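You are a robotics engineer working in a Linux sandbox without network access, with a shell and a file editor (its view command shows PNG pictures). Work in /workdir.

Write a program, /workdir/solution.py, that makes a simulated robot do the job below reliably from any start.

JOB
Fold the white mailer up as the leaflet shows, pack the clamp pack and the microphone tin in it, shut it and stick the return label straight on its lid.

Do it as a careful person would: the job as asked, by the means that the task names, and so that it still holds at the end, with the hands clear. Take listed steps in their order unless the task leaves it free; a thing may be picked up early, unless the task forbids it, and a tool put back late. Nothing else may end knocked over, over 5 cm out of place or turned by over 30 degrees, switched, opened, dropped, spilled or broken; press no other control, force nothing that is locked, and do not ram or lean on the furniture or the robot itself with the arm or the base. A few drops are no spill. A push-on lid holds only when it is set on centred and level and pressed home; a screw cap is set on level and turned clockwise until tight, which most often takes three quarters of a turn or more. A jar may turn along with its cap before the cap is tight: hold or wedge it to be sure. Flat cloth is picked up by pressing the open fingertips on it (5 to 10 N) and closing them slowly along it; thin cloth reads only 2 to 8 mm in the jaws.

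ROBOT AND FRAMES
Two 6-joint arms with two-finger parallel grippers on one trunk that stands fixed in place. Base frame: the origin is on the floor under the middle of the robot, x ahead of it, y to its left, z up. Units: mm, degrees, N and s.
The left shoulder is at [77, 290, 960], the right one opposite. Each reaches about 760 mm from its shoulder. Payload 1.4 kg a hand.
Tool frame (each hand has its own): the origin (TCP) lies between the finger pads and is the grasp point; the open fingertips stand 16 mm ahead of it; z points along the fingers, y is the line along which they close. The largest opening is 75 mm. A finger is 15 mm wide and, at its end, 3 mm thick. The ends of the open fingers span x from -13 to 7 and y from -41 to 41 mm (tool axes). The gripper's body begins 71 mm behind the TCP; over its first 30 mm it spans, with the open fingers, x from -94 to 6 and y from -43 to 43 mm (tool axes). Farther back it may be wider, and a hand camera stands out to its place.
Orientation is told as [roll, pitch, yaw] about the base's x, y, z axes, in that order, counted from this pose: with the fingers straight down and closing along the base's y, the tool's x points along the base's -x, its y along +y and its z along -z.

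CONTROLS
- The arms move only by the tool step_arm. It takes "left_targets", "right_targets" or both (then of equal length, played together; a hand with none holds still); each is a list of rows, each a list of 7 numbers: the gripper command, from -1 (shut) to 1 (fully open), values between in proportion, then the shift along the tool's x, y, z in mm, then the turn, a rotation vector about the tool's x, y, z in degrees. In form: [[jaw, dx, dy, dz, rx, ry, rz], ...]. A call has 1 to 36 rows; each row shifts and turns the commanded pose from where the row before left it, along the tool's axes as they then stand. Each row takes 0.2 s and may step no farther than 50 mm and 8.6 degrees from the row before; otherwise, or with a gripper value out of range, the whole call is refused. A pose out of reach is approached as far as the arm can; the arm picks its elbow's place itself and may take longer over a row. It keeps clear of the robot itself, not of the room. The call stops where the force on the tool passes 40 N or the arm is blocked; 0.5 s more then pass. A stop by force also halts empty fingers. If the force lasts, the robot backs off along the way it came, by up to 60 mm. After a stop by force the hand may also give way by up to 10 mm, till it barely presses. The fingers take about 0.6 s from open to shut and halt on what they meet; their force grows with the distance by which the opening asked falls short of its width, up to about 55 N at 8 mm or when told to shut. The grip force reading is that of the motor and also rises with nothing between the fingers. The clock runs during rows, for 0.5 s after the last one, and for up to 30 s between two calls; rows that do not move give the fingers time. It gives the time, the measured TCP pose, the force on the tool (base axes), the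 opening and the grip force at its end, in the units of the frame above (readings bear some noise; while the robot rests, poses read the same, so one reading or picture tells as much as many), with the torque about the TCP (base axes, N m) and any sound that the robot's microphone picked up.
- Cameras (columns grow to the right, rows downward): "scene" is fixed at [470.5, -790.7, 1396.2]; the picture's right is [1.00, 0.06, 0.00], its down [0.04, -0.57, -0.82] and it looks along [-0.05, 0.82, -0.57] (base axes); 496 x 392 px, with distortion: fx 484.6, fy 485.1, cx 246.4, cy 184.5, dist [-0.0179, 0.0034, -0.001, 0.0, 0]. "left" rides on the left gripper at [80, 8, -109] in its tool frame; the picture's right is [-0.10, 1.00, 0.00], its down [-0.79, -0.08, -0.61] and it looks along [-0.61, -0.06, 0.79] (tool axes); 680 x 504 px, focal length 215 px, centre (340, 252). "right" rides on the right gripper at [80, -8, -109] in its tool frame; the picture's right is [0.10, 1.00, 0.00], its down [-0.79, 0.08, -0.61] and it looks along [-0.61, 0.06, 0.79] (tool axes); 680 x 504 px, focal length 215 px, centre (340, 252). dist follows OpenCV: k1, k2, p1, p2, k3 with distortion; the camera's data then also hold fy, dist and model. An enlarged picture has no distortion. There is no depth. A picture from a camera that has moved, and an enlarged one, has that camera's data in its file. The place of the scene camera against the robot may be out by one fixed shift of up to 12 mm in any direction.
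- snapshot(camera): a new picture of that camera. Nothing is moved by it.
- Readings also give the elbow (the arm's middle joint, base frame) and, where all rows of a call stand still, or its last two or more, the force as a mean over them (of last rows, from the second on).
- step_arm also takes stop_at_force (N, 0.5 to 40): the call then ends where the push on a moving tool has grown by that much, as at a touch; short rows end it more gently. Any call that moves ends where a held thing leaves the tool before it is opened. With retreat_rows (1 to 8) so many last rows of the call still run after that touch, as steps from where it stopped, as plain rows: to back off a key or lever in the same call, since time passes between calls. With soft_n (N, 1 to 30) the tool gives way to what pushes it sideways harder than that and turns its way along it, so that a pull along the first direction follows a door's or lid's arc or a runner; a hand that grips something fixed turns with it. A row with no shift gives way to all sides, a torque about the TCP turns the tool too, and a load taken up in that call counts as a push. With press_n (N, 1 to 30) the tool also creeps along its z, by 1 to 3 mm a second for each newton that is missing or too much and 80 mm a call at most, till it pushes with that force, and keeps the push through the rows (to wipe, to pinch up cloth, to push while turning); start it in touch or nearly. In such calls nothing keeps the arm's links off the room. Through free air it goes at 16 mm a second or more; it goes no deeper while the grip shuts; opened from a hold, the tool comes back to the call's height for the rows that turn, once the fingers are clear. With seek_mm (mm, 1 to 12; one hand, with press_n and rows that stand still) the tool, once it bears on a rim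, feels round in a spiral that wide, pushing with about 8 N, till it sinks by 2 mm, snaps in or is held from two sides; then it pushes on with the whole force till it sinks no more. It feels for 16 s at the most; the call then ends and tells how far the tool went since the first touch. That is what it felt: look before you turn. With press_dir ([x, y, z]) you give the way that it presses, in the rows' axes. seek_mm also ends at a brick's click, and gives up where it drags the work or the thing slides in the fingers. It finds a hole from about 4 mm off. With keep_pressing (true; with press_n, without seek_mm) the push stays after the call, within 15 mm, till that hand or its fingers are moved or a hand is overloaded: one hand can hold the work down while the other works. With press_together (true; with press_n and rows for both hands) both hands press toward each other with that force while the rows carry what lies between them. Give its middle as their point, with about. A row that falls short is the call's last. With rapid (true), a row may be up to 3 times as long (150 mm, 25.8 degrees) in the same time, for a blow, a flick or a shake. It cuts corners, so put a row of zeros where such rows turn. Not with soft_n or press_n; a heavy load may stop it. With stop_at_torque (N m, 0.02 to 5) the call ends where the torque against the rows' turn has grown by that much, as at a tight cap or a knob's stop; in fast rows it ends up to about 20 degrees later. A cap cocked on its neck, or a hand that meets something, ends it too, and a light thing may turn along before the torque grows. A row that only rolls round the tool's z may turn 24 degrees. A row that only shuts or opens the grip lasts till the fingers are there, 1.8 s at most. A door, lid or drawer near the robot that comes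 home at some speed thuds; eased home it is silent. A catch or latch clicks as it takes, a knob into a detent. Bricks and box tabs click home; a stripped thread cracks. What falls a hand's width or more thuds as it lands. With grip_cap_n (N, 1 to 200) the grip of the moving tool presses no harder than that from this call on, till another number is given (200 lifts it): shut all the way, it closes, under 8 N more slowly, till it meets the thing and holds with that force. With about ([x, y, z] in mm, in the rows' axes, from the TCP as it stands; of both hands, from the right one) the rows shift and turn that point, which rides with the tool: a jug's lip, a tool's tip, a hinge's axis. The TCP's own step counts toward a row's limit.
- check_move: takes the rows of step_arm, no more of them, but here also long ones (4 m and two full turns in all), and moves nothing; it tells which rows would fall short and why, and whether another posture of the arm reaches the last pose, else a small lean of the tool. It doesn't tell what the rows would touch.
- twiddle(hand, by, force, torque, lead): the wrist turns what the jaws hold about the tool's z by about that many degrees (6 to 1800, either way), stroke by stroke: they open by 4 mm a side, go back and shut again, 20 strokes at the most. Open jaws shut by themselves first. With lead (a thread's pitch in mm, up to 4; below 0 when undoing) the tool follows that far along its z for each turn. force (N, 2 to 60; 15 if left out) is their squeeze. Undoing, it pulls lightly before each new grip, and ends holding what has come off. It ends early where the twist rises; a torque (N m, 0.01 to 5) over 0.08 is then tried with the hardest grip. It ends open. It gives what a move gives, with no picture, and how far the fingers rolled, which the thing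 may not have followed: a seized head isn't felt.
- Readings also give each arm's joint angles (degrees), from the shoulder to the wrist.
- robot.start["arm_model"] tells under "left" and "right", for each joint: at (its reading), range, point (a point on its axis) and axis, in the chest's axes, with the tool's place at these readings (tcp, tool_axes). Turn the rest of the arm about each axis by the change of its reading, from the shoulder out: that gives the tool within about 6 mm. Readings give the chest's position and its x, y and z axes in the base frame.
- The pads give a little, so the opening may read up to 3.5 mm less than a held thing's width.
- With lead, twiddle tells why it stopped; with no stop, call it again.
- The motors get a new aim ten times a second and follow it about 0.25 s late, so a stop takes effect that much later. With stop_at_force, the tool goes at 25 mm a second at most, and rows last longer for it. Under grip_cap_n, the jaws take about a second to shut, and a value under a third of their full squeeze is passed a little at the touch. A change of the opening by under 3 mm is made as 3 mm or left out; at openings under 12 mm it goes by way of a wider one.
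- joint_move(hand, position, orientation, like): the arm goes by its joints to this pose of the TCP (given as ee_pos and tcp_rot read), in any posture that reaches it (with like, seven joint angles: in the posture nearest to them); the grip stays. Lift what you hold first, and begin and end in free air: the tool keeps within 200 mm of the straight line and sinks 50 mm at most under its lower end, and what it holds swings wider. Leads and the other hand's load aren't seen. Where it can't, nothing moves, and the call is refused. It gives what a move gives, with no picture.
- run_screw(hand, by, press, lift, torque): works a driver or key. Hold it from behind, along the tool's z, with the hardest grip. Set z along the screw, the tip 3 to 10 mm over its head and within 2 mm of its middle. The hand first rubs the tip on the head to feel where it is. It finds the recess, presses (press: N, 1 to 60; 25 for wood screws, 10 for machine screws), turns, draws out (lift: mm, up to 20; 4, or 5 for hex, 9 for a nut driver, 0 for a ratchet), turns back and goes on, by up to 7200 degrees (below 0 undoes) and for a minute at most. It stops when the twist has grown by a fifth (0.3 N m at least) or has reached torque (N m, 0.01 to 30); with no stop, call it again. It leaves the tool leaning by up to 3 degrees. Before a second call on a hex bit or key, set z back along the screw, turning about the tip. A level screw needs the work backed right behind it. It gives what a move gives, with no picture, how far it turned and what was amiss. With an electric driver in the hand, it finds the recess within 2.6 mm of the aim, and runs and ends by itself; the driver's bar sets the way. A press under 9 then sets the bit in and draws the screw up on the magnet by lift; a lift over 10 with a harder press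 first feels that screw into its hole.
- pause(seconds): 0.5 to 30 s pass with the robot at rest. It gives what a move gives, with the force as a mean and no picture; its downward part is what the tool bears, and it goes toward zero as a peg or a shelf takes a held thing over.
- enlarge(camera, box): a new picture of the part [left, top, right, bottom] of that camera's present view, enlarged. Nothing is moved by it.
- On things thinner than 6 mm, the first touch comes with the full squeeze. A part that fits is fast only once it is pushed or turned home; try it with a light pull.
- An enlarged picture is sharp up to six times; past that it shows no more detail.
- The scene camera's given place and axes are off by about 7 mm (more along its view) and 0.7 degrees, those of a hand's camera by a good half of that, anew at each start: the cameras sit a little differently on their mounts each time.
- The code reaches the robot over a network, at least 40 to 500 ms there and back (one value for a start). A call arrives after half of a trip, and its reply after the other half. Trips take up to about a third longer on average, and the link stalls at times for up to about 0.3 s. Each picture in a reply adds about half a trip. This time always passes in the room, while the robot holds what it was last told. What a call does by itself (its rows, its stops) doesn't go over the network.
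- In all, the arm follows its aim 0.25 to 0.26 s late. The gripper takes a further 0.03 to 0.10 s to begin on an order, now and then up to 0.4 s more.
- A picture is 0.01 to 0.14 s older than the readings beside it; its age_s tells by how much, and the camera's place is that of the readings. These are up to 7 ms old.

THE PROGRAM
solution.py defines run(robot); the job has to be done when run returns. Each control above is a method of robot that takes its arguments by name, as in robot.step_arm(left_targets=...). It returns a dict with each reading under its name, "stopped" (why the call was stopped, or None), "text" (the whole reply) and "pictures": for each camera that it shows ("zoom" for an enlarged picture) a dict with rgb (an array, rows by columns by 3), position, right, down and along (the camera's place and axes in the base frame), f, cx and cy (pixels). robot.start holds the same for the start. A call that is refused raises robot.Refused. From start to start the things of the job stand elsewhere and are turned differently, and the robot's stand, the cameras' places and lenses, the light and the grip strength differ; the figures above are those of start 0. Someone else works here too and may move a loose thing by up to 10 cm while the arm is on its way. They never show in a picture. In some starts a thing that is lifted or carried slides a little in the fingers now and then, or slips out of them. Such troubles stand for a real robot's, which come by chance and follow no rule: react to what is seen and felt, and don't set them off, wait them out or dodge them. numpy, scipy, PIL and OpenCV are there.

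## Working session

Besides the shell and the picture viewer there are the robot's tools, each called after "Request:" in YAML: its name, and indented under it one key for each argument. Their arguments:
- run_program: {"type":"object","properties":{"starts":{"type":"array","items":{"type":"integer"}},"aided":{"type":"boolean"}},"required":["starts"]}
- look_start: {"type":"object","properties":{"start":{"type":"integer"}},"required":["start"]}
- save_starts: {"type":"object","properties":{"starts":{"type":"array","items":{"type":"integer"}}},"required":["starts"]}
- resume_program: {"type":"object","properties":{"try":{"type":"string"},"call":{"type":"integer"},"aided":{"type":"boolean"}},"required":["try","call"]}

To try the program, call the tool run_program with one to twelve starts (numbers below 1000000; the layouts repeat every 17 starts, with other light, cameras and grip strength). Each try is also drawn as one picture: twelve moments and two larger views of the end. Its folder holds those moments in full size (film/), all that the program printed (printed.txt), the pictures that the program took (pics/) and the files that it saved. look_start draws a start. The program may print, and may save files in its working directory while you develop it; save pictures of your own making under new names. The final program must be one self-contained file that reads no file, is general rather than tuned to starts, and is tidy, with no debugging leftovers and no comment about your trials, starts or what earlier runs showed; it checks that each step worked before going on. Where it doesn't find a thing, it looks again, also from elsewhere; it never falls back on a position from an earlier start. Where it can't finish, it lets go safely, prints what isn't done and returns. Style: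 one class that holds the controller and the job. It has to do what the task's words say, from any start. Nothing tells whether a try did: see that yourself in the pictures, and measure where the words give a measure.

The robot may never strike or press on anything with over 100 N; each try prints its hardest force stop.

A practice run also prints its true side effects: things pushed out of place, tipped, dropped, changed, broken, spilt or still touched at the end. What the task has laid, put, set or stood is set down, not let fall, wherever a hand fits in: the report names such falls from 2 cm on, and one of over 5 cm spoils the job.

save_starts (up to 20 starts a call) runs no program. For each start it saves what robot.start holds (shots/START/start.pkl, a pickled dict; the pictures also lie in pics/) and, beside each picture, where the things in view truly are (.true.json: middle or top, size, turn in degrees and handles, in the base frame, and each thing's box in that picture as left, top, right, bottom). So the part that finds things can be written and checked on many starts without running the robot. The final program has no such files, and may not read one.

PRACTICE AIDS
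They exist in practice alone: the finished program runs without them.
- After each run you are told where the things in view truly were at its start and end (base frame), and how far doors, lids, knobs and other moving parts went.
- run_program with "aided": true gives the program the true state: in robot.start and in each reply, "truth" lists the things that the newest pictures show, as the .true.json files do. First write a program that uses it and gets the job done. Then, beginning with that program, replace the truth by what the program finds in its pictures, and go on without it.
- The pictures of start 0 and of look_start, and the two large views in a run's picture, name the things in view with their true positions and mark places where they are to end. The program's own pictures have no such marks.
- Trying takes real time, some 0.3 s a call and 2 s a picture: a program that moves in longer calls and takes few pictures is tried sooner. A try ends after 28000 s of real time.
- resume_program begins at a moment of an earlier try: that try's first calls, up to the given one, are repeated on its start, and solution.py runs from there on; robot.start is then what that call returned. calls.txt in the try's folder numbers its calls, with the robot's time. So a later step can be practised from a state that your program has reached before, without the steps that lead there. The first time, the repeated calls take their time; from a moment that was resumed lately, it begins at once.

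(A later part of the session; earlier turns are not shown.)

```bash
cd /workdir && cat dev/core.py
```

```text
import re
from contextlib import suppress
from functools import partial
from itertools import islice, product

import numpy as np
import cv2
from scipy.ndimage import distance_transform_edt
from scipy.optimize import least_squares
from scipy.spatial.transform import Rotation

HANDS = ('left', 'right')
SIDE = {'left': 1, 'right': -1}
OTHER = {'left': 'right', 'right': 'left'}
JOINTS = [0, 1, 3, 4, 5, 6]
DOWN = np.diag([-1.0, 1.0, -1.0])
TIP = np.array([1.0, 0.0, 16.0])
STIFFNESS = np.array([80.0, 80.0, 80.0, 10.0, 10.0, 10.0])
TABLE = 740.0
CARD = 3.0
OPEN = 75.0
LID_TOP = 58.0
THING_TOP = 760.5
LABEL_TOP = 815.5
PACKING_LEAN = 29.0
FLAP_BEND = 122.0
HALF_OUTLINE = [(260.3, 0), (260.3, 46), (258.8, 53.5), (254, 61.2), (246.5, 66.1), (239, 67.6), (210, 67.6), (209.5, 73.1),
                (202.5, 73.2), (185.5, 120.4), (154.2, 120.4), (141.4, 112.6), (130.8, 104.6), (122.1, 96.1), (116, 87.3),
                (113, 80.2), (107, 81.3), (105.6, 102.7), (91.3, 127.6), (59.2, 127.7), (55, 123.6), (53.3, 123.6), (53.3, 141.4),
                (49.1, 141.8), (45.9, 202.5), (10.3, 202.5), (7.8, 205.6), (-7.8, 205.6), (-10.3, 202.5), (-45.9, 202.5),
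                (-49.1, 141.8), (-53.3, 141.4), (-53.3, 123.6), (-55, 123.6), (-59.2, 127.7), (-91.3, 127.6), (-105.6, 102.7),
                (-107, 81.3), (-109, 80.8), (-109, 11), (-103.4, 9.4), (-99.4, 5.4), (-98, 0)]
OUTLINE = np.array(HALF_OUTLINE + [(u, -v) for u, v in HALF_OUTLINE[-2:0:-1]])

UP = np.array([0.0, 0.0, 1.0])
CELL = 3.0
MAP = np.stack(np.meshgrid(np.arange(60, 820, CELL), np.arange(-570, 571, CELL), TABLE, indexing='ij'), -1)[:, :, 0]

# The panels of the blank, lying flat: u runs from the front wall to the lid and v to the left.
# name: (the panel that it hangs on, a point of its crease, the way it extends from there, its outline)
PANELS = {
    'base': (None, (0, 0), (0, 0), [(51.4, 83.3), (-51.4, 83.3), (-51.4, -83.3), (51.4, -83.3)]),
    'front': ('base', (-51.4, 0), (-1, 0), [(-51.4, 80.8), (-109, 80.8), (-109, -80.8), (-51.4, -80.8)]),
    'back': ('base', (51.4, 0), (1, 0), [(108.6, 80.8), (51.4, 80.8), (51.4, -80.8), (108.6, -80.8)]),
    'lid': ('back', (108.6, 0), (1, 0), [(208.5, 73.1), (108.6, 73.1), (108.6, -73.1), (208.5, -73.1)]),
    'flap': ('lid', (208.5, 0), (1, 0), [(260.3, 46), (254, 61.2), (239, 67.6), (208.5, 67.6), (208.5, -67.6), (239, -67.6),
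                                         (254, -61.2), (260.3, -46)])}
for hand, side in SIDE.items():
    for name, parent, crease, outline in (
            ('front ear', 'front', 80, [(-55, 80), (-55, 124), (-59.2, 127.7), (-91.3, 127.6), (-105.6, 102.7), (-107, 80)]),
            ('back ear', 'back', 80, [(107, 80), (105.6, 102.7), (91.3, 127.6), (59.2, 127.7), (55, 124), (55, 80)]),
            ('outer', 'base', 83.3, [(53.3, 83.3), (53.3, 140.3), (-53.3, 140.3), (-53.3, 83.3)]),
            ('top', hand + ' outer', 140.3, [(49.1, 140.3), (49.1, 147.1), (-49.1, 147.1), (-49.1, 140.3)]),
            ('inner', hand + ' top', 147.1, [(49, 147.1), (45.9, 202.5), (-45.9, 202.5), (-49, 147.1)]),
            ('wing', 'lid', 71.7, [(203, 71.7), (185.5, 120.4), (154.2, 120.4), (130.8, 104.6), (116, 87.3), (110, 71.7)])):
        PANELS[hand + ' ' + name] = (parent, (0, side * crease), (0, side), [(u, side * v) for u, v in outline][::side])

# name: (its outline from above, the weights of red, green and blue that bring it out)
RECTANGLE = np.array([(1, 1), (-1, 1), (-1, -1), (1, -1)]) / 2
THINGS = {'clamp pack': (RECTANGLE * (56, 40), (1.6, 0, -1.6)),
          'microphone tin': (24 * np.array([(np.cos(a), np.sin(a)) for a in np.radians(range(0, 360, 10))]), (-5, 3, 2)),
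          'return label': (RECTANGLE * (85, 60), (0, 0, 1.1))}


def turn(x=0.0, y=0.0, z=0.0):
    """The rotation matrix of a rotation vector in degrees."""
    return Rotation.from_rotvec([x, y, z], degrees=True).as_matrix()


def turn_of(R):
    """The rotation vector, in degrees, of a rotation matrix."""
    return Rotation.from_matrix(R).as_rotvec(degrees=True)


def unit(v):
    return np.asarray(v, float) / np.linalg.norm(v)


class MailerJob:
    def __init__(self, robot):
        self.robot = robot
        self.state = robot.start
        self.arm = {h: self.read_arm(h) for h in HANDS}
        self.offset = {h: np.zeros(6) for h in HANDS}
        self.command = {h: self.reading(h) for h in HANDS}
        self.goal = {h: self.full(self.tip(h)) for h in HANDS}
        self.jaw = {h: self.state[h + '_grip_width'] for h in HANDS}
        self.given_mount = {}
        for h in HANDS:
            p, R = self.reading(h)
            cp, cR = self.given_camera(self.state['pictures'][h])
            self.given_mount[h] = (R.T @ (cp - p), R.T @ cR)
        self.mount = dict(self.given_mount)
        self.white, self.lens = {}, {}
        for camera, picture in self.state['pictures'].items():
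            rgb = cv2.blur(picture['rgb'], (3, 3))
            self.white[camera] = np.median(rgb[rgb[..., 2] >= np.percentile(rgb[..., 2], 97)], axis=0).astype(np.float32)
            self.lens[camera] = dict(zip('pR', self.given_camera(picture)), size=np.array(rgb.shape[1::-1]),
                                     **{key: picture[key] for key in ('f', 'cx', 'cy')})
        self.box_p, self.box_R = np.zeros(3), np.eye(3)
        self.angle = dict.fromkeys(PANELS, 0.0)
        self.rim = self.blank_edges()
        self.carries = np.array([[self.hangs_on(b, a) for b in PANELS] for a in PANELS])
        self.grips = {}
        self.clicks = 0
        self.views = []
        self.room = None

    def call(self, control, **arguments):
        try:
            reply = getattr(self.robot, control)(**arguments)
        except self.robot.Refused as refusal:
            raise RuntimeError(str(refusal))
        self.clicks += 'click' in reply['text']
        return reply

    # ---------------------------------------------------------------- kinematics

    def read_arm(self, hand):
        model = self.state['arm_model'][hand]
        chest = np.array(self.state['chest position'])
        axis = np.array([unit(a) for a in np.array(model['axis'])[JOINTS]])
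        low, high = np.array(model['range'])[JOINTS].T
        return dict(at=np.array(model['at'])[JOINTS], low=low, high=high, axis=axis,
                    point=np.array(model['point'])[JOINTS] + chest,
                    cross=np.array([np.cross(np.eye(3), a) for a in axis]), tcp=np.array(model['tcp']) + chest,
                    tool=Rotation.from_matrix(np.array(model['tool_axes']).T).as_matrix())

    def chain(self, hand, q):
        """The TCP's pose and the joints' points and axes at these joint angles."""
        arm = self.arm[hand]
        R, t = np.eye(3), np.zeros(3)
        points, axes = [], []
        for K, a, p, d in zip(arm['cross'], arm['axis'], arm['point'], np.radians(q - arm['at'])):
            points.append(R @ p + t)
            axes.append(R @ a)
            M = np.eye(3) + np.sin(d) * K + (1 - np.cos(d)) * K @ K
            t = t + R @ (p - M @ p)
            R = R @ M
        return R @ arm['tcp'] + t, R @ arm['tool'], np.array(points), np.array(axes)

    def solve(self, hand, p, R, q):
        """Joint angles near q for a TCP pose, and by how many mm the pose is missed."""
        arm = self.arm[hand]
        for _ in range(60):
            pq, Rq, points, axes = self.chain(hand, q)
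            e = np.r_[p - pq, 150 * np.radians(turn_of(R @ Rq.T))]
            miss = np.linalg.norm(e)
            if miss < 0.05:
                break
            J = np.hstack([np.cross(axes, pq - points), 150 * axes]).T
            dq = np.degrees(J.T @ np.linalg.solve(J @ J.T + (20 + miss) * np.eye(6), e))
            new = np.clip(q + dq * min(1, 25 / np.abs(dq).max()), arm['low'], arm['high'])
            if np.abs(new - q).max() < 0.005:
                break
            q = new
        return q, miss

    def margin(self, hand, q):
        return min((q - self.arm[hand]['low']).min(), (self.arm[hand]['high'] - q).min())

    def joints(self, hand):
        return np.array(self.state[hand + '_joint angles'])[JOINTS]

    def reading(self, hand):
        R = Rotation.from_euler('xyz', self.state[hand + '_tcp_rot'], degrees=True).as_matrix() @ DOWN
        return np.array(self.state[hand + '_ee_pos']), R

    def corrected(self, hand, p, R, q, offset):
        """The true TCP pose that belongs to a pose and joint angles as they are read."""
        p0, R0 = self.chain(hand, q)[:2]
        p1, R1 = self.chain(hand, q + offset)[:2]
        return p + p1 - p0, R1 @ R0.T @ R

    def tip(self, hand):
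        """The true pose of the point between the fingertips."""
        p, R = self.corrected(hand, *self.reading(hand), self.joints(hand), self.offset[hand])
        return p + R @ TIP, R

    # ---------------------------------------------------------------- motion

    def track(self, hand, poses, step, swing):
        """The TCP commands, row by row, that take the fingertips through these true poses, or None.

        A pose is a place and an orientation; the force and torque that the tips are to exert and the opening may follow.
        """
        p0, R0, W0 = self.goal[hand]
        jaw0 = self.jaw[hand]
        q = self.joints(hand) + self.offset[hand]
        out = []
        for pose in poses:
            p1, R1, W1 = self.full(pose)
            jaw1 = pose[3] if len(pose) > 3 else jaw0
            w = turn_of(R0.T @ R1)
            rows = np.linalg.norm(w) / swing + np.linalg.norm(W1 - W0) / 5
            n = max(1, int(np.ceil(max(rows, np.linalg.norm(p1 - p0) / step))))
            for s in np.arange(1, n + 1) / n:
                p, R, W = p0 + s * (p1 - p0), R0 @ turn(*(s * w)), W0 + s * (W1 - W0)
                q, miss = self.solve(hand, p - R @ TIP, R, q)
                points, axes = self.chain(hand, q)[2:]
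                torques = np.cross(axes, (p - points) / 1000) @ W[:3] + axes @ W[3:]
                aim = q - self.offset[hand] + np.degrees(torques / STIFFNESS)
                if miss > 1.0 or self.margin(hand, aim) < 1.0:
                    return None
                out.append((*self.chain(hand, aim)[:2], jaw0 + s * (jaw1 - jaw0)))
            p0, R0, W0, jaw0 = p1, R1, W1, jaw1
        return out

    @staticmethod
    def full(pose):
        load = pose[2] if len(pose) > 2 else []
        return np.array(pose[0], float), pose[1], np.r_[load, np.zeros(6 - len(load))]

    def rows(self, aims, longest=1):
        """The rows that take the hands' commands through a list of aims, and for each row the aim that it leads to."""
        rows, index, command = {h: [] for h in aims[0]}, [], dict(self.command)
        for k, aim in enumerate(aims):
            steps = {h: (p - command[h][0], turn_of(command[h][1].T @ R)) for h, (p, R, _) in aim.items()}
            parts = 1 + int(max(max(np.linalg.norm(d) / 48, np.linalg.norm(w) / 8.5) for d, w in steps.values()) / longest)
            for h, (d, w) in steps.items():
                for i in range(parts):
                    R = command[h][1] @ turn(*(w * i / parts))
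                    row = np.r_[np.clip(aim[h][2] / 37.5 - 1, -1, 1), R.T @ d / parts, w / parts]
                    rows[h].append([round(float(x), 5) for x in row])
                command[h] = aim[h][:2]
            index += [k] * parts
        return rows, index

    def hindrance(self, hand, poses):
        """What keeps the hand from going through these poses; empty if nothing does."""
        aims = self.track(hand, poses, 40, 8)
        if aims is None:
            return 'out of reach'
        rows = self.rows([{hand: aim} for aim in aims[::-1 - len(aims) // 36][::-1]], longest=100)[0]
        text = self.call('check_move', **{hand + '_targets': rows[hand]})['text']
        return text if 'short' in text else ''

    def reaches(self, hand, poses):
        return not self.hindrance(hand, poses)

    def off_body(self, hand, poses):
        """These poses, with the hand leaning away from the robot by as much as keeps it off the robot's body."""
        if any(min(p[0], p[0] - 130 * R[0, 2]) < 265 and p[2] < TABLE + 200 for p, R, *_ in poses):
            for lean in range(0, 19, 3):
                leaning = [(p, turn(y=lean) @ R, *more) for p, R, *more in poses]
                hindrance = self.hindrance(hand, leaning)
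                if hindrance == 'out of reach':
                    break
                if 'body' not in hindrance:
                    if lean: self.log('   dodge', hand, lean)  # dev
                    return leaning
        return poses

    def move(self, left=None, right=None, jaw=None, step=30.0, swing=7.0, rest=0, **options):
        """Take the fingertips of one hand or both through lists of true poses; raises RuntimeError if they are stopped."""
        self.jaw.update(jaw or {})
        paths = {h: self.off_body(h, poses) for h, poses in zip(HANDS, (left, right)) if poses is not None}
        tracks = {h: self.track(h, poses, step, swing) for h, poses in paths.items()}
        if any(t is None for t in tracks.values()):
            raise RuntimeError('a pose is out of reach')
        still = {h: (*self.command[h], self.jaw[h]) for h in HANDS}
        aims = [{h: t[min(k, len(t) - 1)] if t else still[h] for h, t in tracks.items()}
                for k in range(max(map(len, tracks.values())) + rest)]
        goals = {**self.goal, **{h: self.full(path[-1]) for h, path in paths.items() if path}}
        while aims:
            rows, index = self.rows(aims)
            done = index[36] if len(index) > 36 else len(aims)
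            self.state = self.call('step_arm', **{h + '_targets': r[:np.searchsorted(index, done)] for h, r in rows.items()}, **options)
            stop = self.state['stopped'] or ''.join(re.findall('.*out of reach.*', self.state['text']))
            if not stop:
                for h, (p, R, width) in aims[done - 1].items():
                    self.command[h], self.jaw[h] = (p, R), width
                aims = aims[done:]
                continue
            row = re.search(r'row (\d+)', stop)
            done = index[min(int(row.group(1)), len(index)) - 1] if row else 0
            for h in HANDS if self.state['stopped'] else rows:
                self.command[h], self.goal[h] = self.reading(h), self.full(self.tip(h))
                self.jaw[h] = aims[done].get(h, still[h])[2]
            short = re.search(r'short by ([\d.]+) mm and ([\d.]+) degrees', stop)
            if short and max(map(float, short.groups())) < 7:
                done += 1
            elif 'left the tool' not in stop:
                raise RuntimeError(stop)
            aims = [{**still, **aim} for aim in aims[done:]]
        self.goal = goals

    def go(self, hand, *poses, jaw=None, **options):
        self.move(**{hand: list(poses)}, jaw=None if jaw is None else {hand: jaw}, **options)

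    def settle(self, hand, p, R, within=1.0, tries=3):
        """Bring the fingertips to a pose, making up for the joints' friction."""
        for _ in range(tries):
            error = p - self.tip(hand)[0]
            if np.linalg.norm(error) < within:
                break
            self.go(hand, (self.goal[hand][0] + error, R, self.goal[hand][2]), rest=1)

    def touch(self, hand, p, R, load):
        """The end of a path that comes gently onto a surface at p and then leans on it with this load."""
        load = self.full((p, R, load))[2]
        way = unit(load[:3])
        return ([(p - d * way, R) for d in (14, 9, 6, 4, 2, 0)] + [(p, R, load * f / np.linalg.norm(load[:3])) for f in (1, 2, 3, 3)]
                + [(p, R, load)])

    def width(self, hand):
        return self.state[hand + '_grip_width']

    def at(self, u, v, z):
        """The place in the room of a point in the mailer's frame, z above the table."""
        return self.box_p + self.box_R @ np.array([u, v, z], float)

    def local(self, p):
        return self.box_R.T @ (p - self.box_p)

    # ---------------------------------------------------------------- cameras

    @staticmethod
    def given_camera(picture):
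        axes = np.c_[picture['right'], picture['down'], picture['along']]
        return np.array(picture['position']), Rotation.from_matrix(axes).as_matrix()

    def camera(self, hand):
        p, R = self.tip(hand)
        return p + R @ (self.mount[hand][0] - TIP), R @ self.mount[hand][1]

    def look(self, camera, box=None):
        """A new picture, with the camera's pose as well as it is known."""
        if box is None:
            reply = self.call('snapshot', camera=camera)
        else:
            reply = self.call('enlarge', camera=camera, box=[int(round(b)) for b in box])
        picture = dict(next(iter(reply['pictures'].values())), camera=camera)
        picture['p'], picture['R'] = self.given_camera(picture)
        if camera != 'scene':
            picture['p'], picture['R'] = self.camera(camera)
        self.on_look(camera, picture, reply)
        return picture

    @staticmethod
    def project(picture, points):
        X = (np.asarray(points, float) - picture['p']) @ picture['R']
        return np.array([picture['cx'], picture['cy']]) + picture['f'] * X[..., :2] / np.maximum(X[..., 2:], 1.0)

    @staticmethod
    def sample(image, uv):
        uv = (uv - 0.5).astype(np.float32)
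        return cv2.remap(image, uv[..., 0], uv[..., 1], cv2.INTER_LINEAR, borderMode=cv2.BORDER_CONSTANT,
                         borderValue=(np.nan,) * 4)

    @staticmethod
    def rim_points(outline, step=6.0):
        """Points along a closed outline, with their outward normals."""
        points, normals = [], []
        for a, b in zip(outline, np.roll(outline, -1, 0)):
            length = np.linalg.norm(b - a)
            if length >= 7:
                t = (b - a) / length
                n = max(1, int((length - 4) / step))
                for s in (np.arange(n) + 0.5) / n * (length - 4) + 2:
                    points.append(a + t * s)
                    normals.append([t[1], -t[0]])
        return np.array(points), np.array(normals)

    def fit_blank(self, picture, reaches=(30, 20, 12, 6, 4, 3, 3)):
        """The pose of the flat blank in the camera's axes, from its outline, and the number of points that fit."""
        R, t = picture['R'].T @ self.box_R, picture['R'].T @ (self.box_p - picture['p'])
        rgb = cv2.GaussianBlur(picture['rgb'].astype(np.float32), (0, 0), 0.7)
        rim, normal = self.rim_points(OUTLINE)
        outward = np.c_[normal, np.zeros(len(rim))]
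        f, centre = picture['f'], np.array([picture['cx'], picture['cy']])

        def pixel(X):
            return centre + f * X[:, :2] / np.maximum(X[:, 2:], 1.0)

        for reach in reaches:
            facing = (((-R.T @ t)[:2] - rim) * normal).sum(1) > 0
            P = np.c_[rim, np.where(facing, 0.0, CARD)]
            X = P @ R.T + t
            uv = pixel(X)
            n = (pixel(X + np.cross([0, 0, 1], outward) @ R.T) - uv) @ np.array([[0, -1], [1, 0]])
            n *= (np.sign(((pixel(X + outward @ R.T) - uv) * n).sum(1)) / (np.linalg.norm(n, axis=1) + 1e-9))[:, None]
            s = np.arange(-reach - 3, reach + 3.01, 0.5)
            strip = self.sample(rgb, uv[:, None] + s[None, :, None] * n[:, None])
            red, blue = strip[..., 0], strip[..., 2]
            fall = np.nan_to_num(blue[:, 4:-8] - blue[:, 8:-4])
            inside, outside = blue[:, :-12], blue[:, 12:]
            valid = (outside < 0.5 * inside) & (outside < 0.62 * red[:, 12:]) & (inside > 0.55 * red[:, :-12]) & (inside > 50)
            k = (fall * valid * np.exp(-0.5 * (s[6:-6] / reach) ** 2)).argmax(1)
            i = np.arange(len(k))
            good = (fall[i, k] * valid[i, k] > 15) & (X[:, 2] > 20) & (k > 0) & (k < fall.shape[1] - 1)
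            if good.sum() < 20:
                return R, t, 0
            k = np.clip(k, 1, fall.shape[1] - 2)
            a, b, c = fall[i, k - 1], fall[i, k], fall[i, k + 1]
            shift = s[6:-6][k] + 0.5 * np.clip(0.5 * (a - c) / np.minimum(a - 2 * b + c, -1e-3), -1, 1)
            seen, n, P = (uv + n * shift[:, None])[good], n[good], P[good]
            for _ in range(6):
                X = P @ R.T + t
                r = ((seen - pixel(X)) * n).sum(1)
                g = f * np.c_[n / X[:, 2:], -(n * X[:, :2]).sum(1) / X[:, 2] ** 2]
                J = np.c_[np.cross(X, g), g]
                w = 1 / (1 + (r / max(0.5, reach / 6)) ** 2)
                dx = np.linalg.solve(J.T @ (J * w[:, None]) + np.diag([1e3] * 3 + [1e-2] * 3), J.T @ (w * r))
                M = Rotation.from_rotvec(dx[:3]).as_matrix()
                R, t = M @ R, M @ t + dx[3:]
        return R, t, int((np.abs(r) < 1).sum())

    # ---------------------------------------------------------------- calibration

    def stance(self, hand, p, lean=0.0, side=0.0, roll=0.0):
        """An orientation whose fingers lean away from the shoulder by `lean` and point to the left by `side`."""
        away = p - self.arm[hand]['point'][0]
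        return turn(z=np.degrees(np.arctan2(away[1], away[0]))) @ turn(side, -lean) @ turn(z=roll) @ DOWN

    def park(self, hand):
        return np.array([250.0, 330.0 * SIDE[hand], 985.0]), DOWN

    def view_blank(self):
        """Views of the flat blank in many postures: the picture, the readings and the blank's pose in the camera's axes."""
        views = []
        middle = np.clip(self.box_p, [320, -40, TABLE], [440, 40, TABLE])
        for h, s in SIDE.items():
            for u, v, z, lean, side, roll in ((-20, 90, 130, 5, 0, 20), (10, 20, 120, 25, -15, -70), (0, 40, 90, 15, 20, -85),
                                              (0, 90, 100, 0, 0, 0), (30, 30, 130, 30, 0, 10), (30, 20, 90, 20, -15, 75),
                                              (20, 70, 110, 10, 15, 85), (0, 20, 80, 15, 0, 30)):
                p = middle + [u, s * v, z]
                poses = ((p, self.stance(h, p, lean + more, s * side, s * roll)) for more in (0, 8, 16))
                pose = next((pose for pose in poses if self.reaches(h, [pose])), None)
                if pose:
                    self.go(h, pose, jaw=0, rest=1)
                    picture = self.look(h)
                    R, t, n = self.fit_blank(picture)
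                    if n > 60:
                        views.append((picture, *self.reading(h), self.joints(h), R, t))
            self.go(h, self.park(h), step=40)
        return views

    def calibrate(self):
        """Find the joints' offsets, the hand cameras' mounts and the blank's pose from views of the blank, and map the table."""
        def errors(x, batches):
            out = [x[:24] * np.tile([1.5] * 3 + [0.6] * 3 + [0.2] * 3 + [1.5] * 3, 2), 0.02 * x[24:]]
            for h, y in zip(HANDS, (x[:12], x[12:24])):
                self.offset[h] = y[:6] + [0, 0, 0.7, -1.6, 0, 0]
                self.mount[h] = (self.given_mount[h][0] + y[6:9], turn(*y[9:]) @ self.given_mount[h][1])
            for (box_p, box_R, views), y in zip(batches, x[24:].reshape(-1, 3)):
                self.box_p, self.box_R = box_p + [y[0], y[1], 0], turn(z=y[2]) @ box_R
                for picture, p, R, q, R_seen, t_seen in views:
                    h = picture['camera']
                    p, R = self.corrected(h, p, R, q, self.offset[h])
                    M = self.box_R @ R_seen.T @ (R @ self.mount[h][1]).T
                    out.append(np.r_[self.box_p - M @ R @ (self.mount[h][0] + self.mount[h][1] @ t_seen) - p, 3 * turn_of(M)])
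                    picture['R'] = self.box_R @ R_seen.T
                    picture['p'] = self.box_p - picture['R'] @ t_seen
            return np.concatenate(out)

        known = dict(self.offset), dict(self.mount)
        views = self.view_blank()
        batches = self.views + [(self.box_p, self.box_R, views)]
        fit = least_squares(errors, np.zeros(24 + 3 * len(batches)), loss='soft_l1', f_scale=2.0, args=(batches,))
        misses = np.linalg.norm(errors(fit.x, batches)[len(fit.x):].reshape(-1, 6), axis=1)[-len(views):]
        self.log('calibrated on %d views to' % len(views), np.sort(misses)[-4:], fit.x[:24])
        fitting = [view for view, miss in zip(views, misses) if miss < 5]
        if min(sum(view[0]['camera'] == h for view in fitting) for h in HANDS) < 5:
            self.offset, self.mount = known
            raise RuntimeError('the views of the blank do not agree')
        self.views.append((*batches[-1][:2], fitting))
        for h in HANDS:
            self.goal[h] = self.full(self.tip(h))
        self.survey([view[0] for view in fitting] + [self.look(h) for h in HANDS])

    def facing(self, fingers, camera):
        """The orientation with the fingers along one direction and the camera toward another (mailer's axes)."""
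        z = unit(fingers)
        x = unit(camera - (camera @ z) * z)
        return self.box_R @ np.c_[x, np.cross(z, x), z]
```

```bash
cd /workdir && cat dev/fold.py
```

```text
    # ---------------------------------------------------------------- poses in the mailer's frame

    def pose(self, place, R, force=(0, 0, 0), lever=(0, 0, 0)):
        """A pose of the tips from a place and a force in the mailer's axes; the force acts `lever` away from them."""
        force = self.box_R @ np.array(force, float)
        return self.at(*place), R, np.r_[force, np.cross(self.box_R @ np.array(lever, float) / 1000, force)]

    def turned(self, R, w):
        return self.box_R @ turn(*w) @ self.box_R.T @ R

    def slanted(self, hand, outward, back, roll=0.0):
        """The hand leans to its own side and toward the front; its camera faces the front, or with roll 90 that side."""
        return self.box_R @ turn(-SIDE[hand] * outward) @ turn(y=-back) @ turn(z=-SIDE[hand] * roll) @ DOWN

    def roomy(self, near, far):
        """A lean toward the robot, which has to be the less the nearer to it the mailer lies."""
        return np.interp(self.box_p[0], [340, 375], [near, far])

    def aside(self, hand, *rolls):
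        """Put the hand out of the way, turned to each of these rolls in turn; with no roll its camera overlooks the mailer."""
        self.go(hand, *[self.pose((-10, SIDE[hand] * 210, 135), self.slanted(hand, 20, 5, roll)) for roll in rolls], step=40, rest=1)

    def outside(self, panel, spot, angles, behind=4.0):
        """Where a fingertip stands that touches the outside of a panel at a spot of the flat blank, and the way it pushes."""
        M, t = self.frame(panel, angles)
        return M @ np.r_[spot, CARD / 2 - behind] + t, M[:, 2]

    def stiffness(self, hand, way):
        """The force per millimetre with which the arm resists a push along this direction."""
        points, axes = self.chain(hand, self.joints(hand))[2:]
        levers = np.cross(axes, (self.tip(hand)[0] - points) / 1000) @ way
        return 1e-3 / (levers ** 2 / STIFFNESS).sum()

    def sweep(self, hand, path, stops, force, most=10.0):
        """Push a panel through these angles, the harder the more the fingertip lags; path(angle) is place, way, orientation."""
        for a, b in zip(stops, stops[1:] + stops[-1:] * 2):
            steps = [path(angle) for angle in np.linspace(a, b, int(abs(b - a) / 12) + 2)[1:]]
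            self.go(hand, *[(*self.pose(place, R, force * way), *jaw) for place, way, R, *jaw in steps], step=15, rest=1)
            way = self.box_R @ steps[-1][1]
            lag = (self.goal[hand][0] - self.tip(hand)[0]) @ way
            if b == stops[-1]: self.say('sweep %.0f %.1fN lag %.0f' % (b, force, lag), hand)  # dev
            if any(np.linalg.norm(self.goal[h][0] - self.tip(h)[0]) > 24 for h in HANDS):
                raise RuntimeError('the mailer gave way instead of its crease')
            if b == stops[-1] and lag < 3:
                break
            force = np.clip(force + 0.9 * lag * self.stiffness(hand, way), 0, most)
        return force

    def hold(self, hand, u, v, R, force=18.0, jaw=0.0):
        """Press the mailer to the table with shut fingertips."""
        down = self.touch(hand, *self.pose((u, v, CARD), R, -force * UP))
        self.go(hand, self.pose((u, v, 100), R), down[0], jaw=jaw, rest=1)
        self.settle(hand, *down[0], within=3, tries=1)
        self.confirm(hand)
        self.go(hand, *down[1:])

    def lift(self, hand, height=100.0):
        p, R = self.tip(hand)[0], self.goal[hand][1]
        self.go(hand, (p, R), (np.r_[p[:2], TABLE + height], R))

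    # ---------------------------------------------------------------- the flat blank

    def steer(self, target):
        """Slide the flat blank to a place and square to the robot, caged between two fingertips in opposite corners."""
        yaw = turn_of(self.box_R)[2]
        route = self.route(target, np.clip(yaw, -60, 60))
        above, paths, ends = {}, {}, {}
        for h in HANDS:
            flip = SIDE[h] * np.array([1 if (yaw > 0) == (abs(yaw) > 12) else -1, 1, 0])
            places = [self.at(*(flip * c)) for c in ((72, 150, 0), (70, 140, 0), (68, 132, 0), (62, 131, 0))]
            places += [p + R @ (flip * [56, 130, 0]) for p, R in route]
            for lean, roll in product((5, 12, -8, 20, -20, 28, 36, 44), (0, -80 * SIDE[h], 80 * SIDE[h])):
                poses = [(p + [0, 0, 1], self.stance(h, p, lean, 0, roll), np.r_[3 * unit(p - last + [0, 0, -1e-3])[:2], -5])
                         for p, last in zip(places, places[:1] + places)]
                above[h] = [(poses[0][0] + [0, 0, z], poses[0][1]) for z in (90, 16)]
                if self.reaches(h, above[h] + poses + [(poses[-1][0] + [0, 0, 70], poses[-1][1])]):
                    break
            paths[h], ends[h] = self.touch(h, *poses[0]) + poses[1:], poses[-1]
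        self.move(**above, jaw=dict.fromkeys(HANDS, 0), rest=1)
        for h in HANDS:
            self.settle(h, *above[h][-1], within=2.5)
        self.confirm(*HANDS)
        self.move(**paths, rest=1)
        for _ in range(2):
            self.say('steered', *HANDS)
            lag = {h: (ends[h][0] - self.tip(h)[0]) * [1, 1, 0] for h in HANDS}
            if 4 < max(map(np.linalg.norm, lag.values())) < 45:
                self.move(**{h: [(self.goal[h][0] + lag[h], *ends[h][1:])] for h in HANDS}, step=8, rest=1)
        self.move(**{h: [(self.tip(h)[0] + [0, 0, z], self.goal[h][1]) for z in (0, 12, 70)] for h in HANDS}, rest=1)

    def prise(self, hand, edge, out, camera, tilt=42.0, land=(7.0, 0.0)):
        """Raise a panel that lies on the table: one finger bears on the card past the crease, the other lifts the edge."""
        edge, out, camera = np.r_[edge, 0.0], np.r_[out, 0.0], np.r_[camera, 0.0]
        axis = np.cross(out, UP)

        def on_toe(R, place, angle, force):
            lever = turn(*(angle * axis)) @ (out * OPEN / 2)
            return self.pose(place - lever, self.turned(R, angle * axis), force, lever)

        def on_heel(R, angle, width, press, share=0.9):
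            lever = turn(*(angle * axis)) @ (-out * width / 2)
            return self.pose(edge - width * out + CARD * UP - lever, self.turned(R, angle * axis), -press * UP, share * lever)

        start = edge + land[0] * out + land[1] * camera
        for lean in (0.03, 0.15, 0.25, 0.35):
            R = self.facing(-lean * camera - UP, camera)
            down = self.touch(hand, *on_toe(R, start, -8, -4 * UP))
            down += [on_toe(R, edge - 2 * out, a, -f * UP - out) for a, f in ((-8, 4), (-3, 6))]
            if self.reaches(hand, down + [on_heel(R, -2.3, OPEN, 20, 0.2), on_heel(R, tilt + 1, OPEN, 20), on_heel(R, tilt + 3, OPEN, 0)]):
                break
        self.go(hand, on_toe(R, start + 60 * UP, -8, 0 * UP), down[0], jaw=OPEN, rest=1, grip_cap_n=200)
        self.settle(hand, *down[0], within=1.5, tries=2)
        self.confirm(hand)
        press = min(30, 98 * self.stiffness(hand, UP))
        self.go(hand, *down[1:], on_heel(R, -2.3, OPEN, press, 0.2), step=5)
        self.go(hand, jaw=0, rest=2, grip_cap_n=0.43 * press)
        width = self.width(hand)
        self.say('pinch %.2f %.0fN %.0fN' % (lean, press, self.state[hand + '_grasp_force']), hand)
        self.go(hand, *[on_heel(R, a, width, press) for a in np.r_[4, np.linspace(11, tilt, 5)]], swing=8.3)
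        self.say('tilt %.0fN' % self.state[hand + '_grasp_force'], hand)
        self.go(hand, on_heel(R, tilt, OPEN, 10), jaw=OPEN, grip_cap_n=200, rest=1)
        p, tilted = on_heel(R, tilt, OPEN, 0)[:2]
        self.go(hand, (p, tilted), (p + 60 * UP, R))

    # ---------------------------------------------------------------- walls and ears

    def raise_front(self):
        self.aside('right', 45)
        self.hold('left', 22, 42, self.slanted('left', 39, 0, 90), 26)
        R = self.slanted('right', 27, self.roomy(0, 8), 85)

        def wall(angle):
            edge, way = self.outside('front', (-109, -45), {'front': angle}, 2)
            face = self.outside('front', (-51.4 - 43, -45), {'front': angle})[0]
            return (edge - [0, 0, 16], unit(way + [0.4, 0, 0]), R) if angle < 75 else (face, way, R)

        self.go('right', self.pose((-105, -50, 70), R), self.pose((-120, -46, 30), R), self.pose((-120, -46, 14), R), jaw=0, rest=1)
        self.go('right', self.pose((-114, -46, 5), R), self.pose(wall(22)[0], R, (1.5, 0, 0)), step=5)
        force = self.sweep('right', wall, [22, 50, 90, 115, 138], 4)
        for force in np.arange(force + 3, 28, 3.5):
            u, _, z = self.local(self.tip('right')[0])
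            place, way, _ = wall(max(135, np.degrees(np.arctan2(z - 1.5, -51.4 - u)) + 9))
            self.go('right', self.pose(place, R, force * way), rest=2)
            self.say('flat %d' % force, 'right')
        self.go('right', self.pose(place, R, force * way), rest=12)
        self.say('flat', 'right')
        self.go('right', *[self.pose(wall(a)[0], R) for a in np.linspace(145, 76, 6)], step=20)
        self.lift('right')
        self.lift('left')
        self.angle.update({'front': 95, 'left front ear': -42, 'right front ear': -42})

    def tilted(self, hand, place, R, press, back, tilt):
        """The pose of a hand that holds the mailer and has rolled it about the lower edge on that hand's side."""
        place = place + back * unit(UP - self.box_R.T @ R[:, 2])
        edge, roll = np.array([0, SIDE[hand] * 90.0, 0]), (-SIDE[hand] * tilt, 0, 0)
        return self.pose(edge + turn(*roll) @ (place - edge), self.turned(R, roll), -press * UP)

    def by_front(self, hand, angle, press=0.0, back=0.0, tilt=0.0, lean=24.0):
        """The pose of a hand that holds the front wall at this angle."""
        R = self.turned(self.slanted(hand, lean, 0, 90), (0, angle - 90, 0))
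        place = self.outside('front', (-72 - lean / 3, SIDE[hand] * (57 - 0.38 * lean)), {'front': angle}, 0)[0]
        return self.tilted(hand, place, R, press, back, tilt)

    def by_rim(self, hand, angle, press=0.0, back=0.0):
        """The pose of a hand that holds the front wall and keeps out of the way of the lid."""
        return self.by_front(hand, angle, press, back, lean=42)

    def by_ear(self, hand, angle, press=0.0, back=0.0, tilt=0.0, ear=88.0, lean=-38.0):
        """The pose of a hand that holds the back wall at this angle by its ear."""
        R = self.turned(self.slanted(hand, 90 - ear, lean), (0, -angle, 0))
        panel = hand + ' back ear'
        place = self.outside(panel, (81, SIDE[hand] * 104), {'back': angle, panel: ear}, 0)[0]
        return self.tilted(hand, place, R, press, back, tilt)

    def by_side(self, hand, angle=90.0, press=0.0, back=0.0, tilt=0.0):
        """The pose of a hand that holds the double wall on its side."""
        R = self.slanted(hand, 0, 48)
        return self.tilted(hand, np.array([2, SIDE[hand] * 80, 33]), R, press, back, tilt)

    def grip(self, hand, by, angle, jaw=40.0):
        """Take hold of a panel; by(hand, angle) is the pose for it."""
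        way = [by(hand, angle, back=back) for back in (80, 45)]
        self.go(hand, *(way if self.track(hand, way, 40, 8) else way[1:]), jaw=jaw, rest=1)
        self.settle(hand, *by(hand, angle, back=45)[:2], within=3, tries=1)
        if not self.grips:
            self.confirm(hand)
        self.go(hand, by(hand, angle), step=15, rest=1)
        self.clamp(hand, by)

    def clamp(self, hand, by):
        self.go(hand, jaw=0, rest=2)
        self.grips[hand] = by
        self.say('gripped', hand)
        if self.width(hand) < 1:
            raise RuntimeError('the fingers missed the card')

    def carry(self, hand, angle, target):
        """Slide the mailer, which this hand holds, to a place and square to the robot."""
        place = self.local(self.tip(hand)[0])
        self.box_p, self.box_R = target, np.eye(3)
        p, R = self.at(*place), self.grips[hand](hand, angle)[1]
        self.go(hand, (p, R), step=10, rest=1)
        self.settle(hand, p, R, within=4)
        self.box_p = self.box_p + (self.tip(hand)[0] - p) * [1, 1, 0]
        self.say('carried', hand)

    def release(self, hand, angle=90.0):
        by = self.grips.pop(hand, None)
        if by:
            self.go(hand, by(hand, angle), jaw=30, rest=2)
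            self.go(hand, by(hand, angle, back=45), by(hand, angle, back=80))

    def fold_ear(self, hand, end, top=180):
        side, panel = SIDE[hand], '%s %s ear' % (hand, end)
        start = self.angle[panel]
        stances = {'front': ([12, 25, 36, 36, 32], [self.roomy(9, 18), self.roomy(9, 14), 8, -5, -18], [95, 85, 35, 0, 0]),
                   'back': ([42, 42, 42, 36, 25], [3, 3, 3, 6, 10], [0, 0, 0, 0, 0])}[end]

        def ear(angle, behind=5.0):
            R = self.slanted(hand, *[np.interp(angle, [-40, 0, 60, 110, 160], a) for a in stances])
            return *self.outside(panel, (80 if end == 'back' else -73, side * 116), {**self.angle, panel: angle}, behind), R

        p, _, R = ear(start, 16)
        away = -self.box_R.T @ R[:, 2]
        self.go(hand, self.pose(p + 40 * away + 65 * UP, R), self.pose(p + 40 * away + 15 * UP, R), self.pose(p, R), jaw=0)
        self.sweep(hand, ear, [start] + [a for a in (10, 60, 120, 160) if a > start + 25] + [top], 1.5, 4)
        p, way, R = ear(top)
        away = -self.box_R.T @ R[:, 2]
        self.go(hand, self.pose(p, R), self.pose(p - 12 * way, R), self.pose(p - 15 * way + 75 * away, R))
        self.angle[panel] = 92

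    def crease_ear(self, hand, holder):
        """Bend a back ear up, which the holder offers by tilting the mailer."""
        def astride(lean, v, z, jaw):
            return *self.pose((80, SIDE[hand] * v, z), self.slanted(hand, lean, 10)), jaw

        by_ear = partial(self.by_ear, lean=10)
        self.go(holder, self.by_front(holder, 90, 1, tilt=18), rest=1)
        self.go(hand, astride(45, 160, 130, OPEN), astride(50, 138, 84, OPEN), rest=1)
        self.go(hand, astride(50, 118, 60, OPEN), astride(50, 96, 54, OPEN), step=12)
        self.go(hand, astride(45, 98, 56, 0), step=1, rest=3)
        self.say('pinched', hand)
        self.move(**{holder: [self.by_front(holder, 90, 3)], hand: [by_ear(hand, 0, ear=70)]}, step=10, swing=4, rest=1)
        self.go(hand, by_ear(hand, 0, 1, ear=102), rest=1)
        self.say('bent', hand)
        self.go(hand, by_ear(hand, 0, ear=75), by_ear(hand, 0, ear=55))
        self.go(hand, by_ear(hand, 0, ear=55), jaw=30, rest=1)
        self.go(hand, by_ear(hand, 0, back=70, ear=55))
        self.angle[hand + ' back ear'] = 52

    def lift_back(self, hand):
        """Raise the back wall by an ear; from flat the wrist needs two grips for it."""
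        start = self.angle['back']
        if start < 18:
            by_ear = partial(self.by_ear, lean=-8)
            self.grip(hand, by_ear, start, 36)
            self.go(hand, *[by_ear(hand, a, 3, ear=90) for a in np.linspace(start, 60, 8)], rest=1)
            self.say('lifted', hand)
            start = 27
            self.go(hand, *[by_ear(hand, a, ear=90) for a in np.linspace(52, start, 4)])
            self.go(hand, jaw=30, rest=2)
            self.go(hand, self.by_ear(hand, start), rest=1)
            self.clamp(hand, self.by_ear)
        else:
            self.grip(hand, self.by_ear, start, 36)
        self.go(hand, *[self.by_ear(hand, a, 3) for a in np.linspace(start, 85, 8)], rest=1)
        self.angle['back'] = 85
        self.say('swung', hand)

    def roll_side(self, hand, tilt):
        """Raise a side wall from below, while the other hand tilts the mailer, and roll its inner wall over the ears."""
        side, holder = SIDE[hand], OTHER[hand]
        by = self.grips[holder]

        def fingers(v, z, lean, jaw, force=(0, 0), finger=1, u=-9):
            """One fingertip (1: the inner, -1: the outer) stands at v and z."""
            place = np.array([u, side * v, z]) + finger * (turn(-side * lean) @ [0, side, 0]) * jaw / 2
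            R = self.turned(self.slanted(hand, lean, np.interp(v, [105, 170], [30, 15])), (0, 0, 1.2 * side * min(lean, 0)))
            return *self.pose(place, R, (0, side * force[0], force[1])), jaw

        def flap(outer, top, lean, jaw, force):
            p, way = self.outside(hand + ' inner', (0, side * 186), {hand + ' outer': outer, hand + ' top': top}, 3)
            return fingers(side * p[1], p[2], lean, jaw, force * way[1:] * [side, 1], u=-16)

        def astride(top, inner, reach, low, force):
            """The outer fingertip leans on the outer wall, `low` above the table; the other bears on the inner wall."""
            angles = {hand + ' outer': 90, hand + ' top': top, hand + ' inner': inner}
            p = self.outside(hand + ' inner', (0, side * (147.1 + reach)), angles, 1.5)[0]
            across, up = 85 - side * p[1], p[2] - low
            return fingers(85, low, np.degrees(np.arctan2(up, across)), np.hypot(across, up), force, -1)

        end = 295 * np.array([np.cos(np.radians(tilt - 2)), np.sin(np.radians(tilt - 2))]) - [90, 0]
        self.go(holder, by(holder, 94, 4), by(holder, 94, 4, tilt=tilt), rest=1)
        self.say('tilted', holder)
        under = [fingers(end[0] + v, end[1] + z, 50, 0, u=-16) for v, z in ((34, 40), (22, -26), (-18, -34))]
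        self.go(hand, *under, step=20)
        self.say('under', hand)
        self.move(**{holder: [by(holder, 85, 7)], hand: [fingers(*((175, 28) if tilt < 15 else (140, 56)), 50, 0, (-0.5, 0.5), u=-16)]},
                  step=8, swing=4, rest=1)
        self.say('down', hand)
        self.go(hand, fingers(132, 62, 50, 0, (-1, 1), u=-16), fingers(104, 90, 52, 0, (-1, 1), u=-16), flap(88, 20, 55, 10, 1.5), step=15)
        self.go(holder, by(holder, 92, 7))
        self.angle.update({'back': 90, hand + ' outer': 88, hand + ' top': 20, hand + ' inner': 15})
        self.say('a', hand)
        self.see([self.view(hand)], hand + ' outer')
        if self.angle[hand + ' outer'] < 65:
            raise RuntimeError('the side wall has not come up')
        self.go(hand, flap(90, 35, 58, 60, 2.5), astride(35, 18, 38, 34, (-4, -2)), step=10, rest=1)
        self.say('b', hand)
        self.go(hand, astride(60, 25, 28, 37, (-3, -4)), astride(85, 20, 18, 40, (-2, -6)), swing=3, rest=2)
        self.say('d', hand)
        self.go(hand, astride(90, 40, 30, 33, (-2, -3)), fingers(88, 25, -8, 33, (-1, -1), -1), swing=4, rest=1)
        self.say('f', hand)
        self.go(hand, fingers(88, 24, -8, 24, (-1, 0), -1), fingers(88, 24, -7, 14, (-1, 0), -1), fingers(86, 24, -2, 10, (0, 0), -1),
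                swing=1, rest=2)
        self.say('i', hand)
        self.go(hand, fingers(85, 24, 3, 10, (0, -8), -1), swing=3, rest=2)
        self.say('j', hand)
        self.angle.update({hand + ' outer': 90, hand + ' top': 84, hand + ' inner': 96})

    def squeeze(self, hand):
        """Squeeze a double wall till its tab stands over the slot."""
        self.go(hand, self.pose((-9, SIDE[hand] * 80, 24), self.slanted(hand, 1, 30)), jaw=0, rest=4, grip_cap_n=22)
        self.say('squeezed', hand)
        self.go(hand, jaw=30, rest=2, grip_cap_n=200)
        self.say('open', hand)

    def press_home(self, hand):
        """Press on the top of a double wall, so that its tab goes home in the slot."""
        side, R = SIDE[hand], self.slanted(hand, 52, 25)
        self.go(hand, self.pose((-9, side * 68, 95), R), jaw=0, rest=1)
        self.go(hand, *self.touch(hand, *self.pose((-9, side * 66, 60), R, (0, 0, -12))), jaw=0, rest=3)
        self.say('pressed', hand)
        self.lift(hand, 110)

    # ---------------------------------------------------------------- the lid

    def by_wing(self, hand, angle, press=0.0, back=0.0):
        """The pose of a hand that holds a wing of the upright lid at this angle."""
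        R = self.turned(self.slanted(hand, 52, 0, 90), (0, 0, SIDE[hand] * angle))
        place = self.outside(hand + ' wing', (163, SIDE[hand] * 92), {'back': 90, hand + ' wing': angle}, 0)[0]
        return self.tilted(hand, place, R, press, back, 0)

    def by_flap(self, hand, angle, press=0.0, back=0.0):
        """The pose of a hand that holds the tuck flap of the upright lid at this angle; the lid leans back as it bends."""
        lid = -0.14 * angle
        R = self.turned(self.slanted(hand, 30, 0, 90), (0, -angle - lid, 0))
        place = self.outside('flap', (225, SIDE[hand] * 46), {'back': 90, 'lid': lid, 'flap': angle}, 0)[0]
        return self.tilted(hand, place, R, press, back, 0)

    def crease(self, hand, by, angle):
        """Take a flat panel between the fingers, bend it to this angle and let it spring back."""
        self.grip(hand, by, 0, 50)
        self.go(hand, *[by(hand, a) for a in np.linspace(0, angle, 10)], rest=1)
        self.say('bent', hand)
        self.go(hand, *[by(hand, a) for a in np.linspace(angle - 10, angle / 2, 4)])
        self.release(hand, angle / 2)

    def fold_wing(self, hand):
        """Push a creased wing round with the front finger, the other being behind the lid, and pinch it flat."""
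        side = SIDE[hand]

        def finger(u, v, jaw, force=0.0):
            return *self.pose((u + jaw / 2, side * v, 110), self.slanted(hand, np.interp(v, [50, 100], [64, 52]), 0, 90), (0, -side * force, 0)), jaw

        p, R = finger(26, 120, 44)[:2]
        self.go(hand, (p + self.box_R @ [-5, side * 25, 35], R), finger(26, 120, 44), jaw=44, rest=1)
        self.settle(hand, p, R, within=2.5, tries=2)
        self.go(hand, finger(24, 85, 44, 0.5), finger(23, 65, 42, 2.5), finger(26, 45, 34, 2.5), step=12, rest=1)
        self.say('pushed', hand)
        self.go(hand, finger(38, 36, 20, 1), finger(48, 34, 0), step=4, rest=3)
        self.say('flat', hand)
        self.go(hand, finger(30, 42, 30), finger(28, 70, 34), finger(28, 120, 34), step=15)
        self.go(hand, (p + self.box_R @ [0, side * 40, 45], R))
        self.angle[hand + ' wing'] = 91

    def corner(self, hand, lid, flap, press, spare=0.0):
        """The pose and opening with one fingertip on the tuck flap and the other `spare` behind the lid."""
        angles, lean, v = {'back': 90, 'lid': lid, 'flap': flap}, np.interp(lid, [0, 20, 70], [-4, 0, 38]), SIDE[hand] * 24
        p = self.outside('flap', (208.5 + 34, v), angles, 1.5)[0]
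        on_lid, normal = self.outside('lid', (160, v), angles, 1.5)
        across = turn(y=-lean) @ [1, 0, 0]
        jaw = (on_lid - p) @ normal / (across @ normal) + spare
        return *self.pose(p + across * jaw / 2, self.turned(self.slanted(hand, 26, 0, 90), (0, -lean, 0)), -press * UP), jaw

    def fold_flap(self, hand):
        """Push the creased flap down till it makes a corner with the lid, and hold that corner."""
        lid, flap = self.angle['lid'], self.angle['flap']
        p, R, _, jaw = self.corner(hand, lid, flap + 8, 0, 18)
        self.go(hand, (p + self.box_R @ [-26, 0, 42], R, [], jaw), (p + 25 * UP, R), rest=1)
        self.settle(hand, p + 25 * UP, R, within=2, tries=2)
        self.go(hand, *[self.corner(hand, lid, a, a / 34, 15) for a in np.linspace(flap + 8, 98, 4)], step=10, rest=1)
        self.say('down', hand)
        self.go(hand, self.corner(hand, lid + 6, 106, 3), step=5, rest=1)
        self.settle(hand, *self.goal[hand][:2], within=3, tries=2)
        self.say('corner', hand)
        self.angle.update({'lid': lid + 6, 'flap': 106})

    def lead_in(self, hand, other):
        """Lower the lid by that corner, watching that the flap stays bent enough to pass inside the front wall."""
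        for _ in range(16):
            self.see([self.view(other)], 'lid', 'flap', play=24)
            lid, flap = self.angle['lid'], self.angle['flap']
            self.say('lid', hand)
            if lid > 66 and flap > 96:
                return
            if flap < 85:
                break
            end = min(lid + 14, 74 if flap > 110 else 42), np.clip(flap + 7, 108, FLAP_BEND + 7 * (flap > FLAP_BEND + 7))
            p, _, _, jaw = self.corner(hand, lid, flap, 0)
            shift, slack = self.goal[hand][0] - p, np.clip(self.jaw[hand] - jaw, -5, 2)
            stops = [self.corner(hand, a, b, 3, slack) for a, b in np.linspace((lid, flap), end, 4)[1:]]
            self.go(hand, *[(p + shift, *more) for p, *more in stops], step=8, rest=2)
            self.angle['lid'], self.angle['flap'] = end
        raise RuntimeError('the flap does not go into the mailer')

    def press_lid(self, hand, other):
        """Take the lid over from the other hand and press it home."""
        R = self.slanted(hand, 30, 8)

        def on_lid(angle):
            return self.outside('lid', (108.6 + 50, SIDE[hand] * 42), {'back': 90, 'lid': angle}, 2)[0]

        place = on_lid(self.angle['lid'])
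        self.go(hand, self.pose(place + [0, SIDE[hand] * 20, 60], R), *self.touch(hand, *self.pose(place, R, -4 * UP)), jaw=0, rest=1)
        self.say('taken', hand)
        p, R1 = self.tip(other)[0], self.goal[other][1]
        self.go(other, (p - 15 * R1[:, 2], R1, [], 45), (p - 60 * R1[:, 2] + 20 * UP, R1), step=10)
        self.say('out', other)
        for press in (6, 10, 15):
            self.go(hand, self.pose(on_lid(90), R, -press * UP), step=5, rest=2)
            self.say('press', hand)
        self.lift(hand, 120)
        self.angle.update({'lid': 90, 'flap': 88})
```

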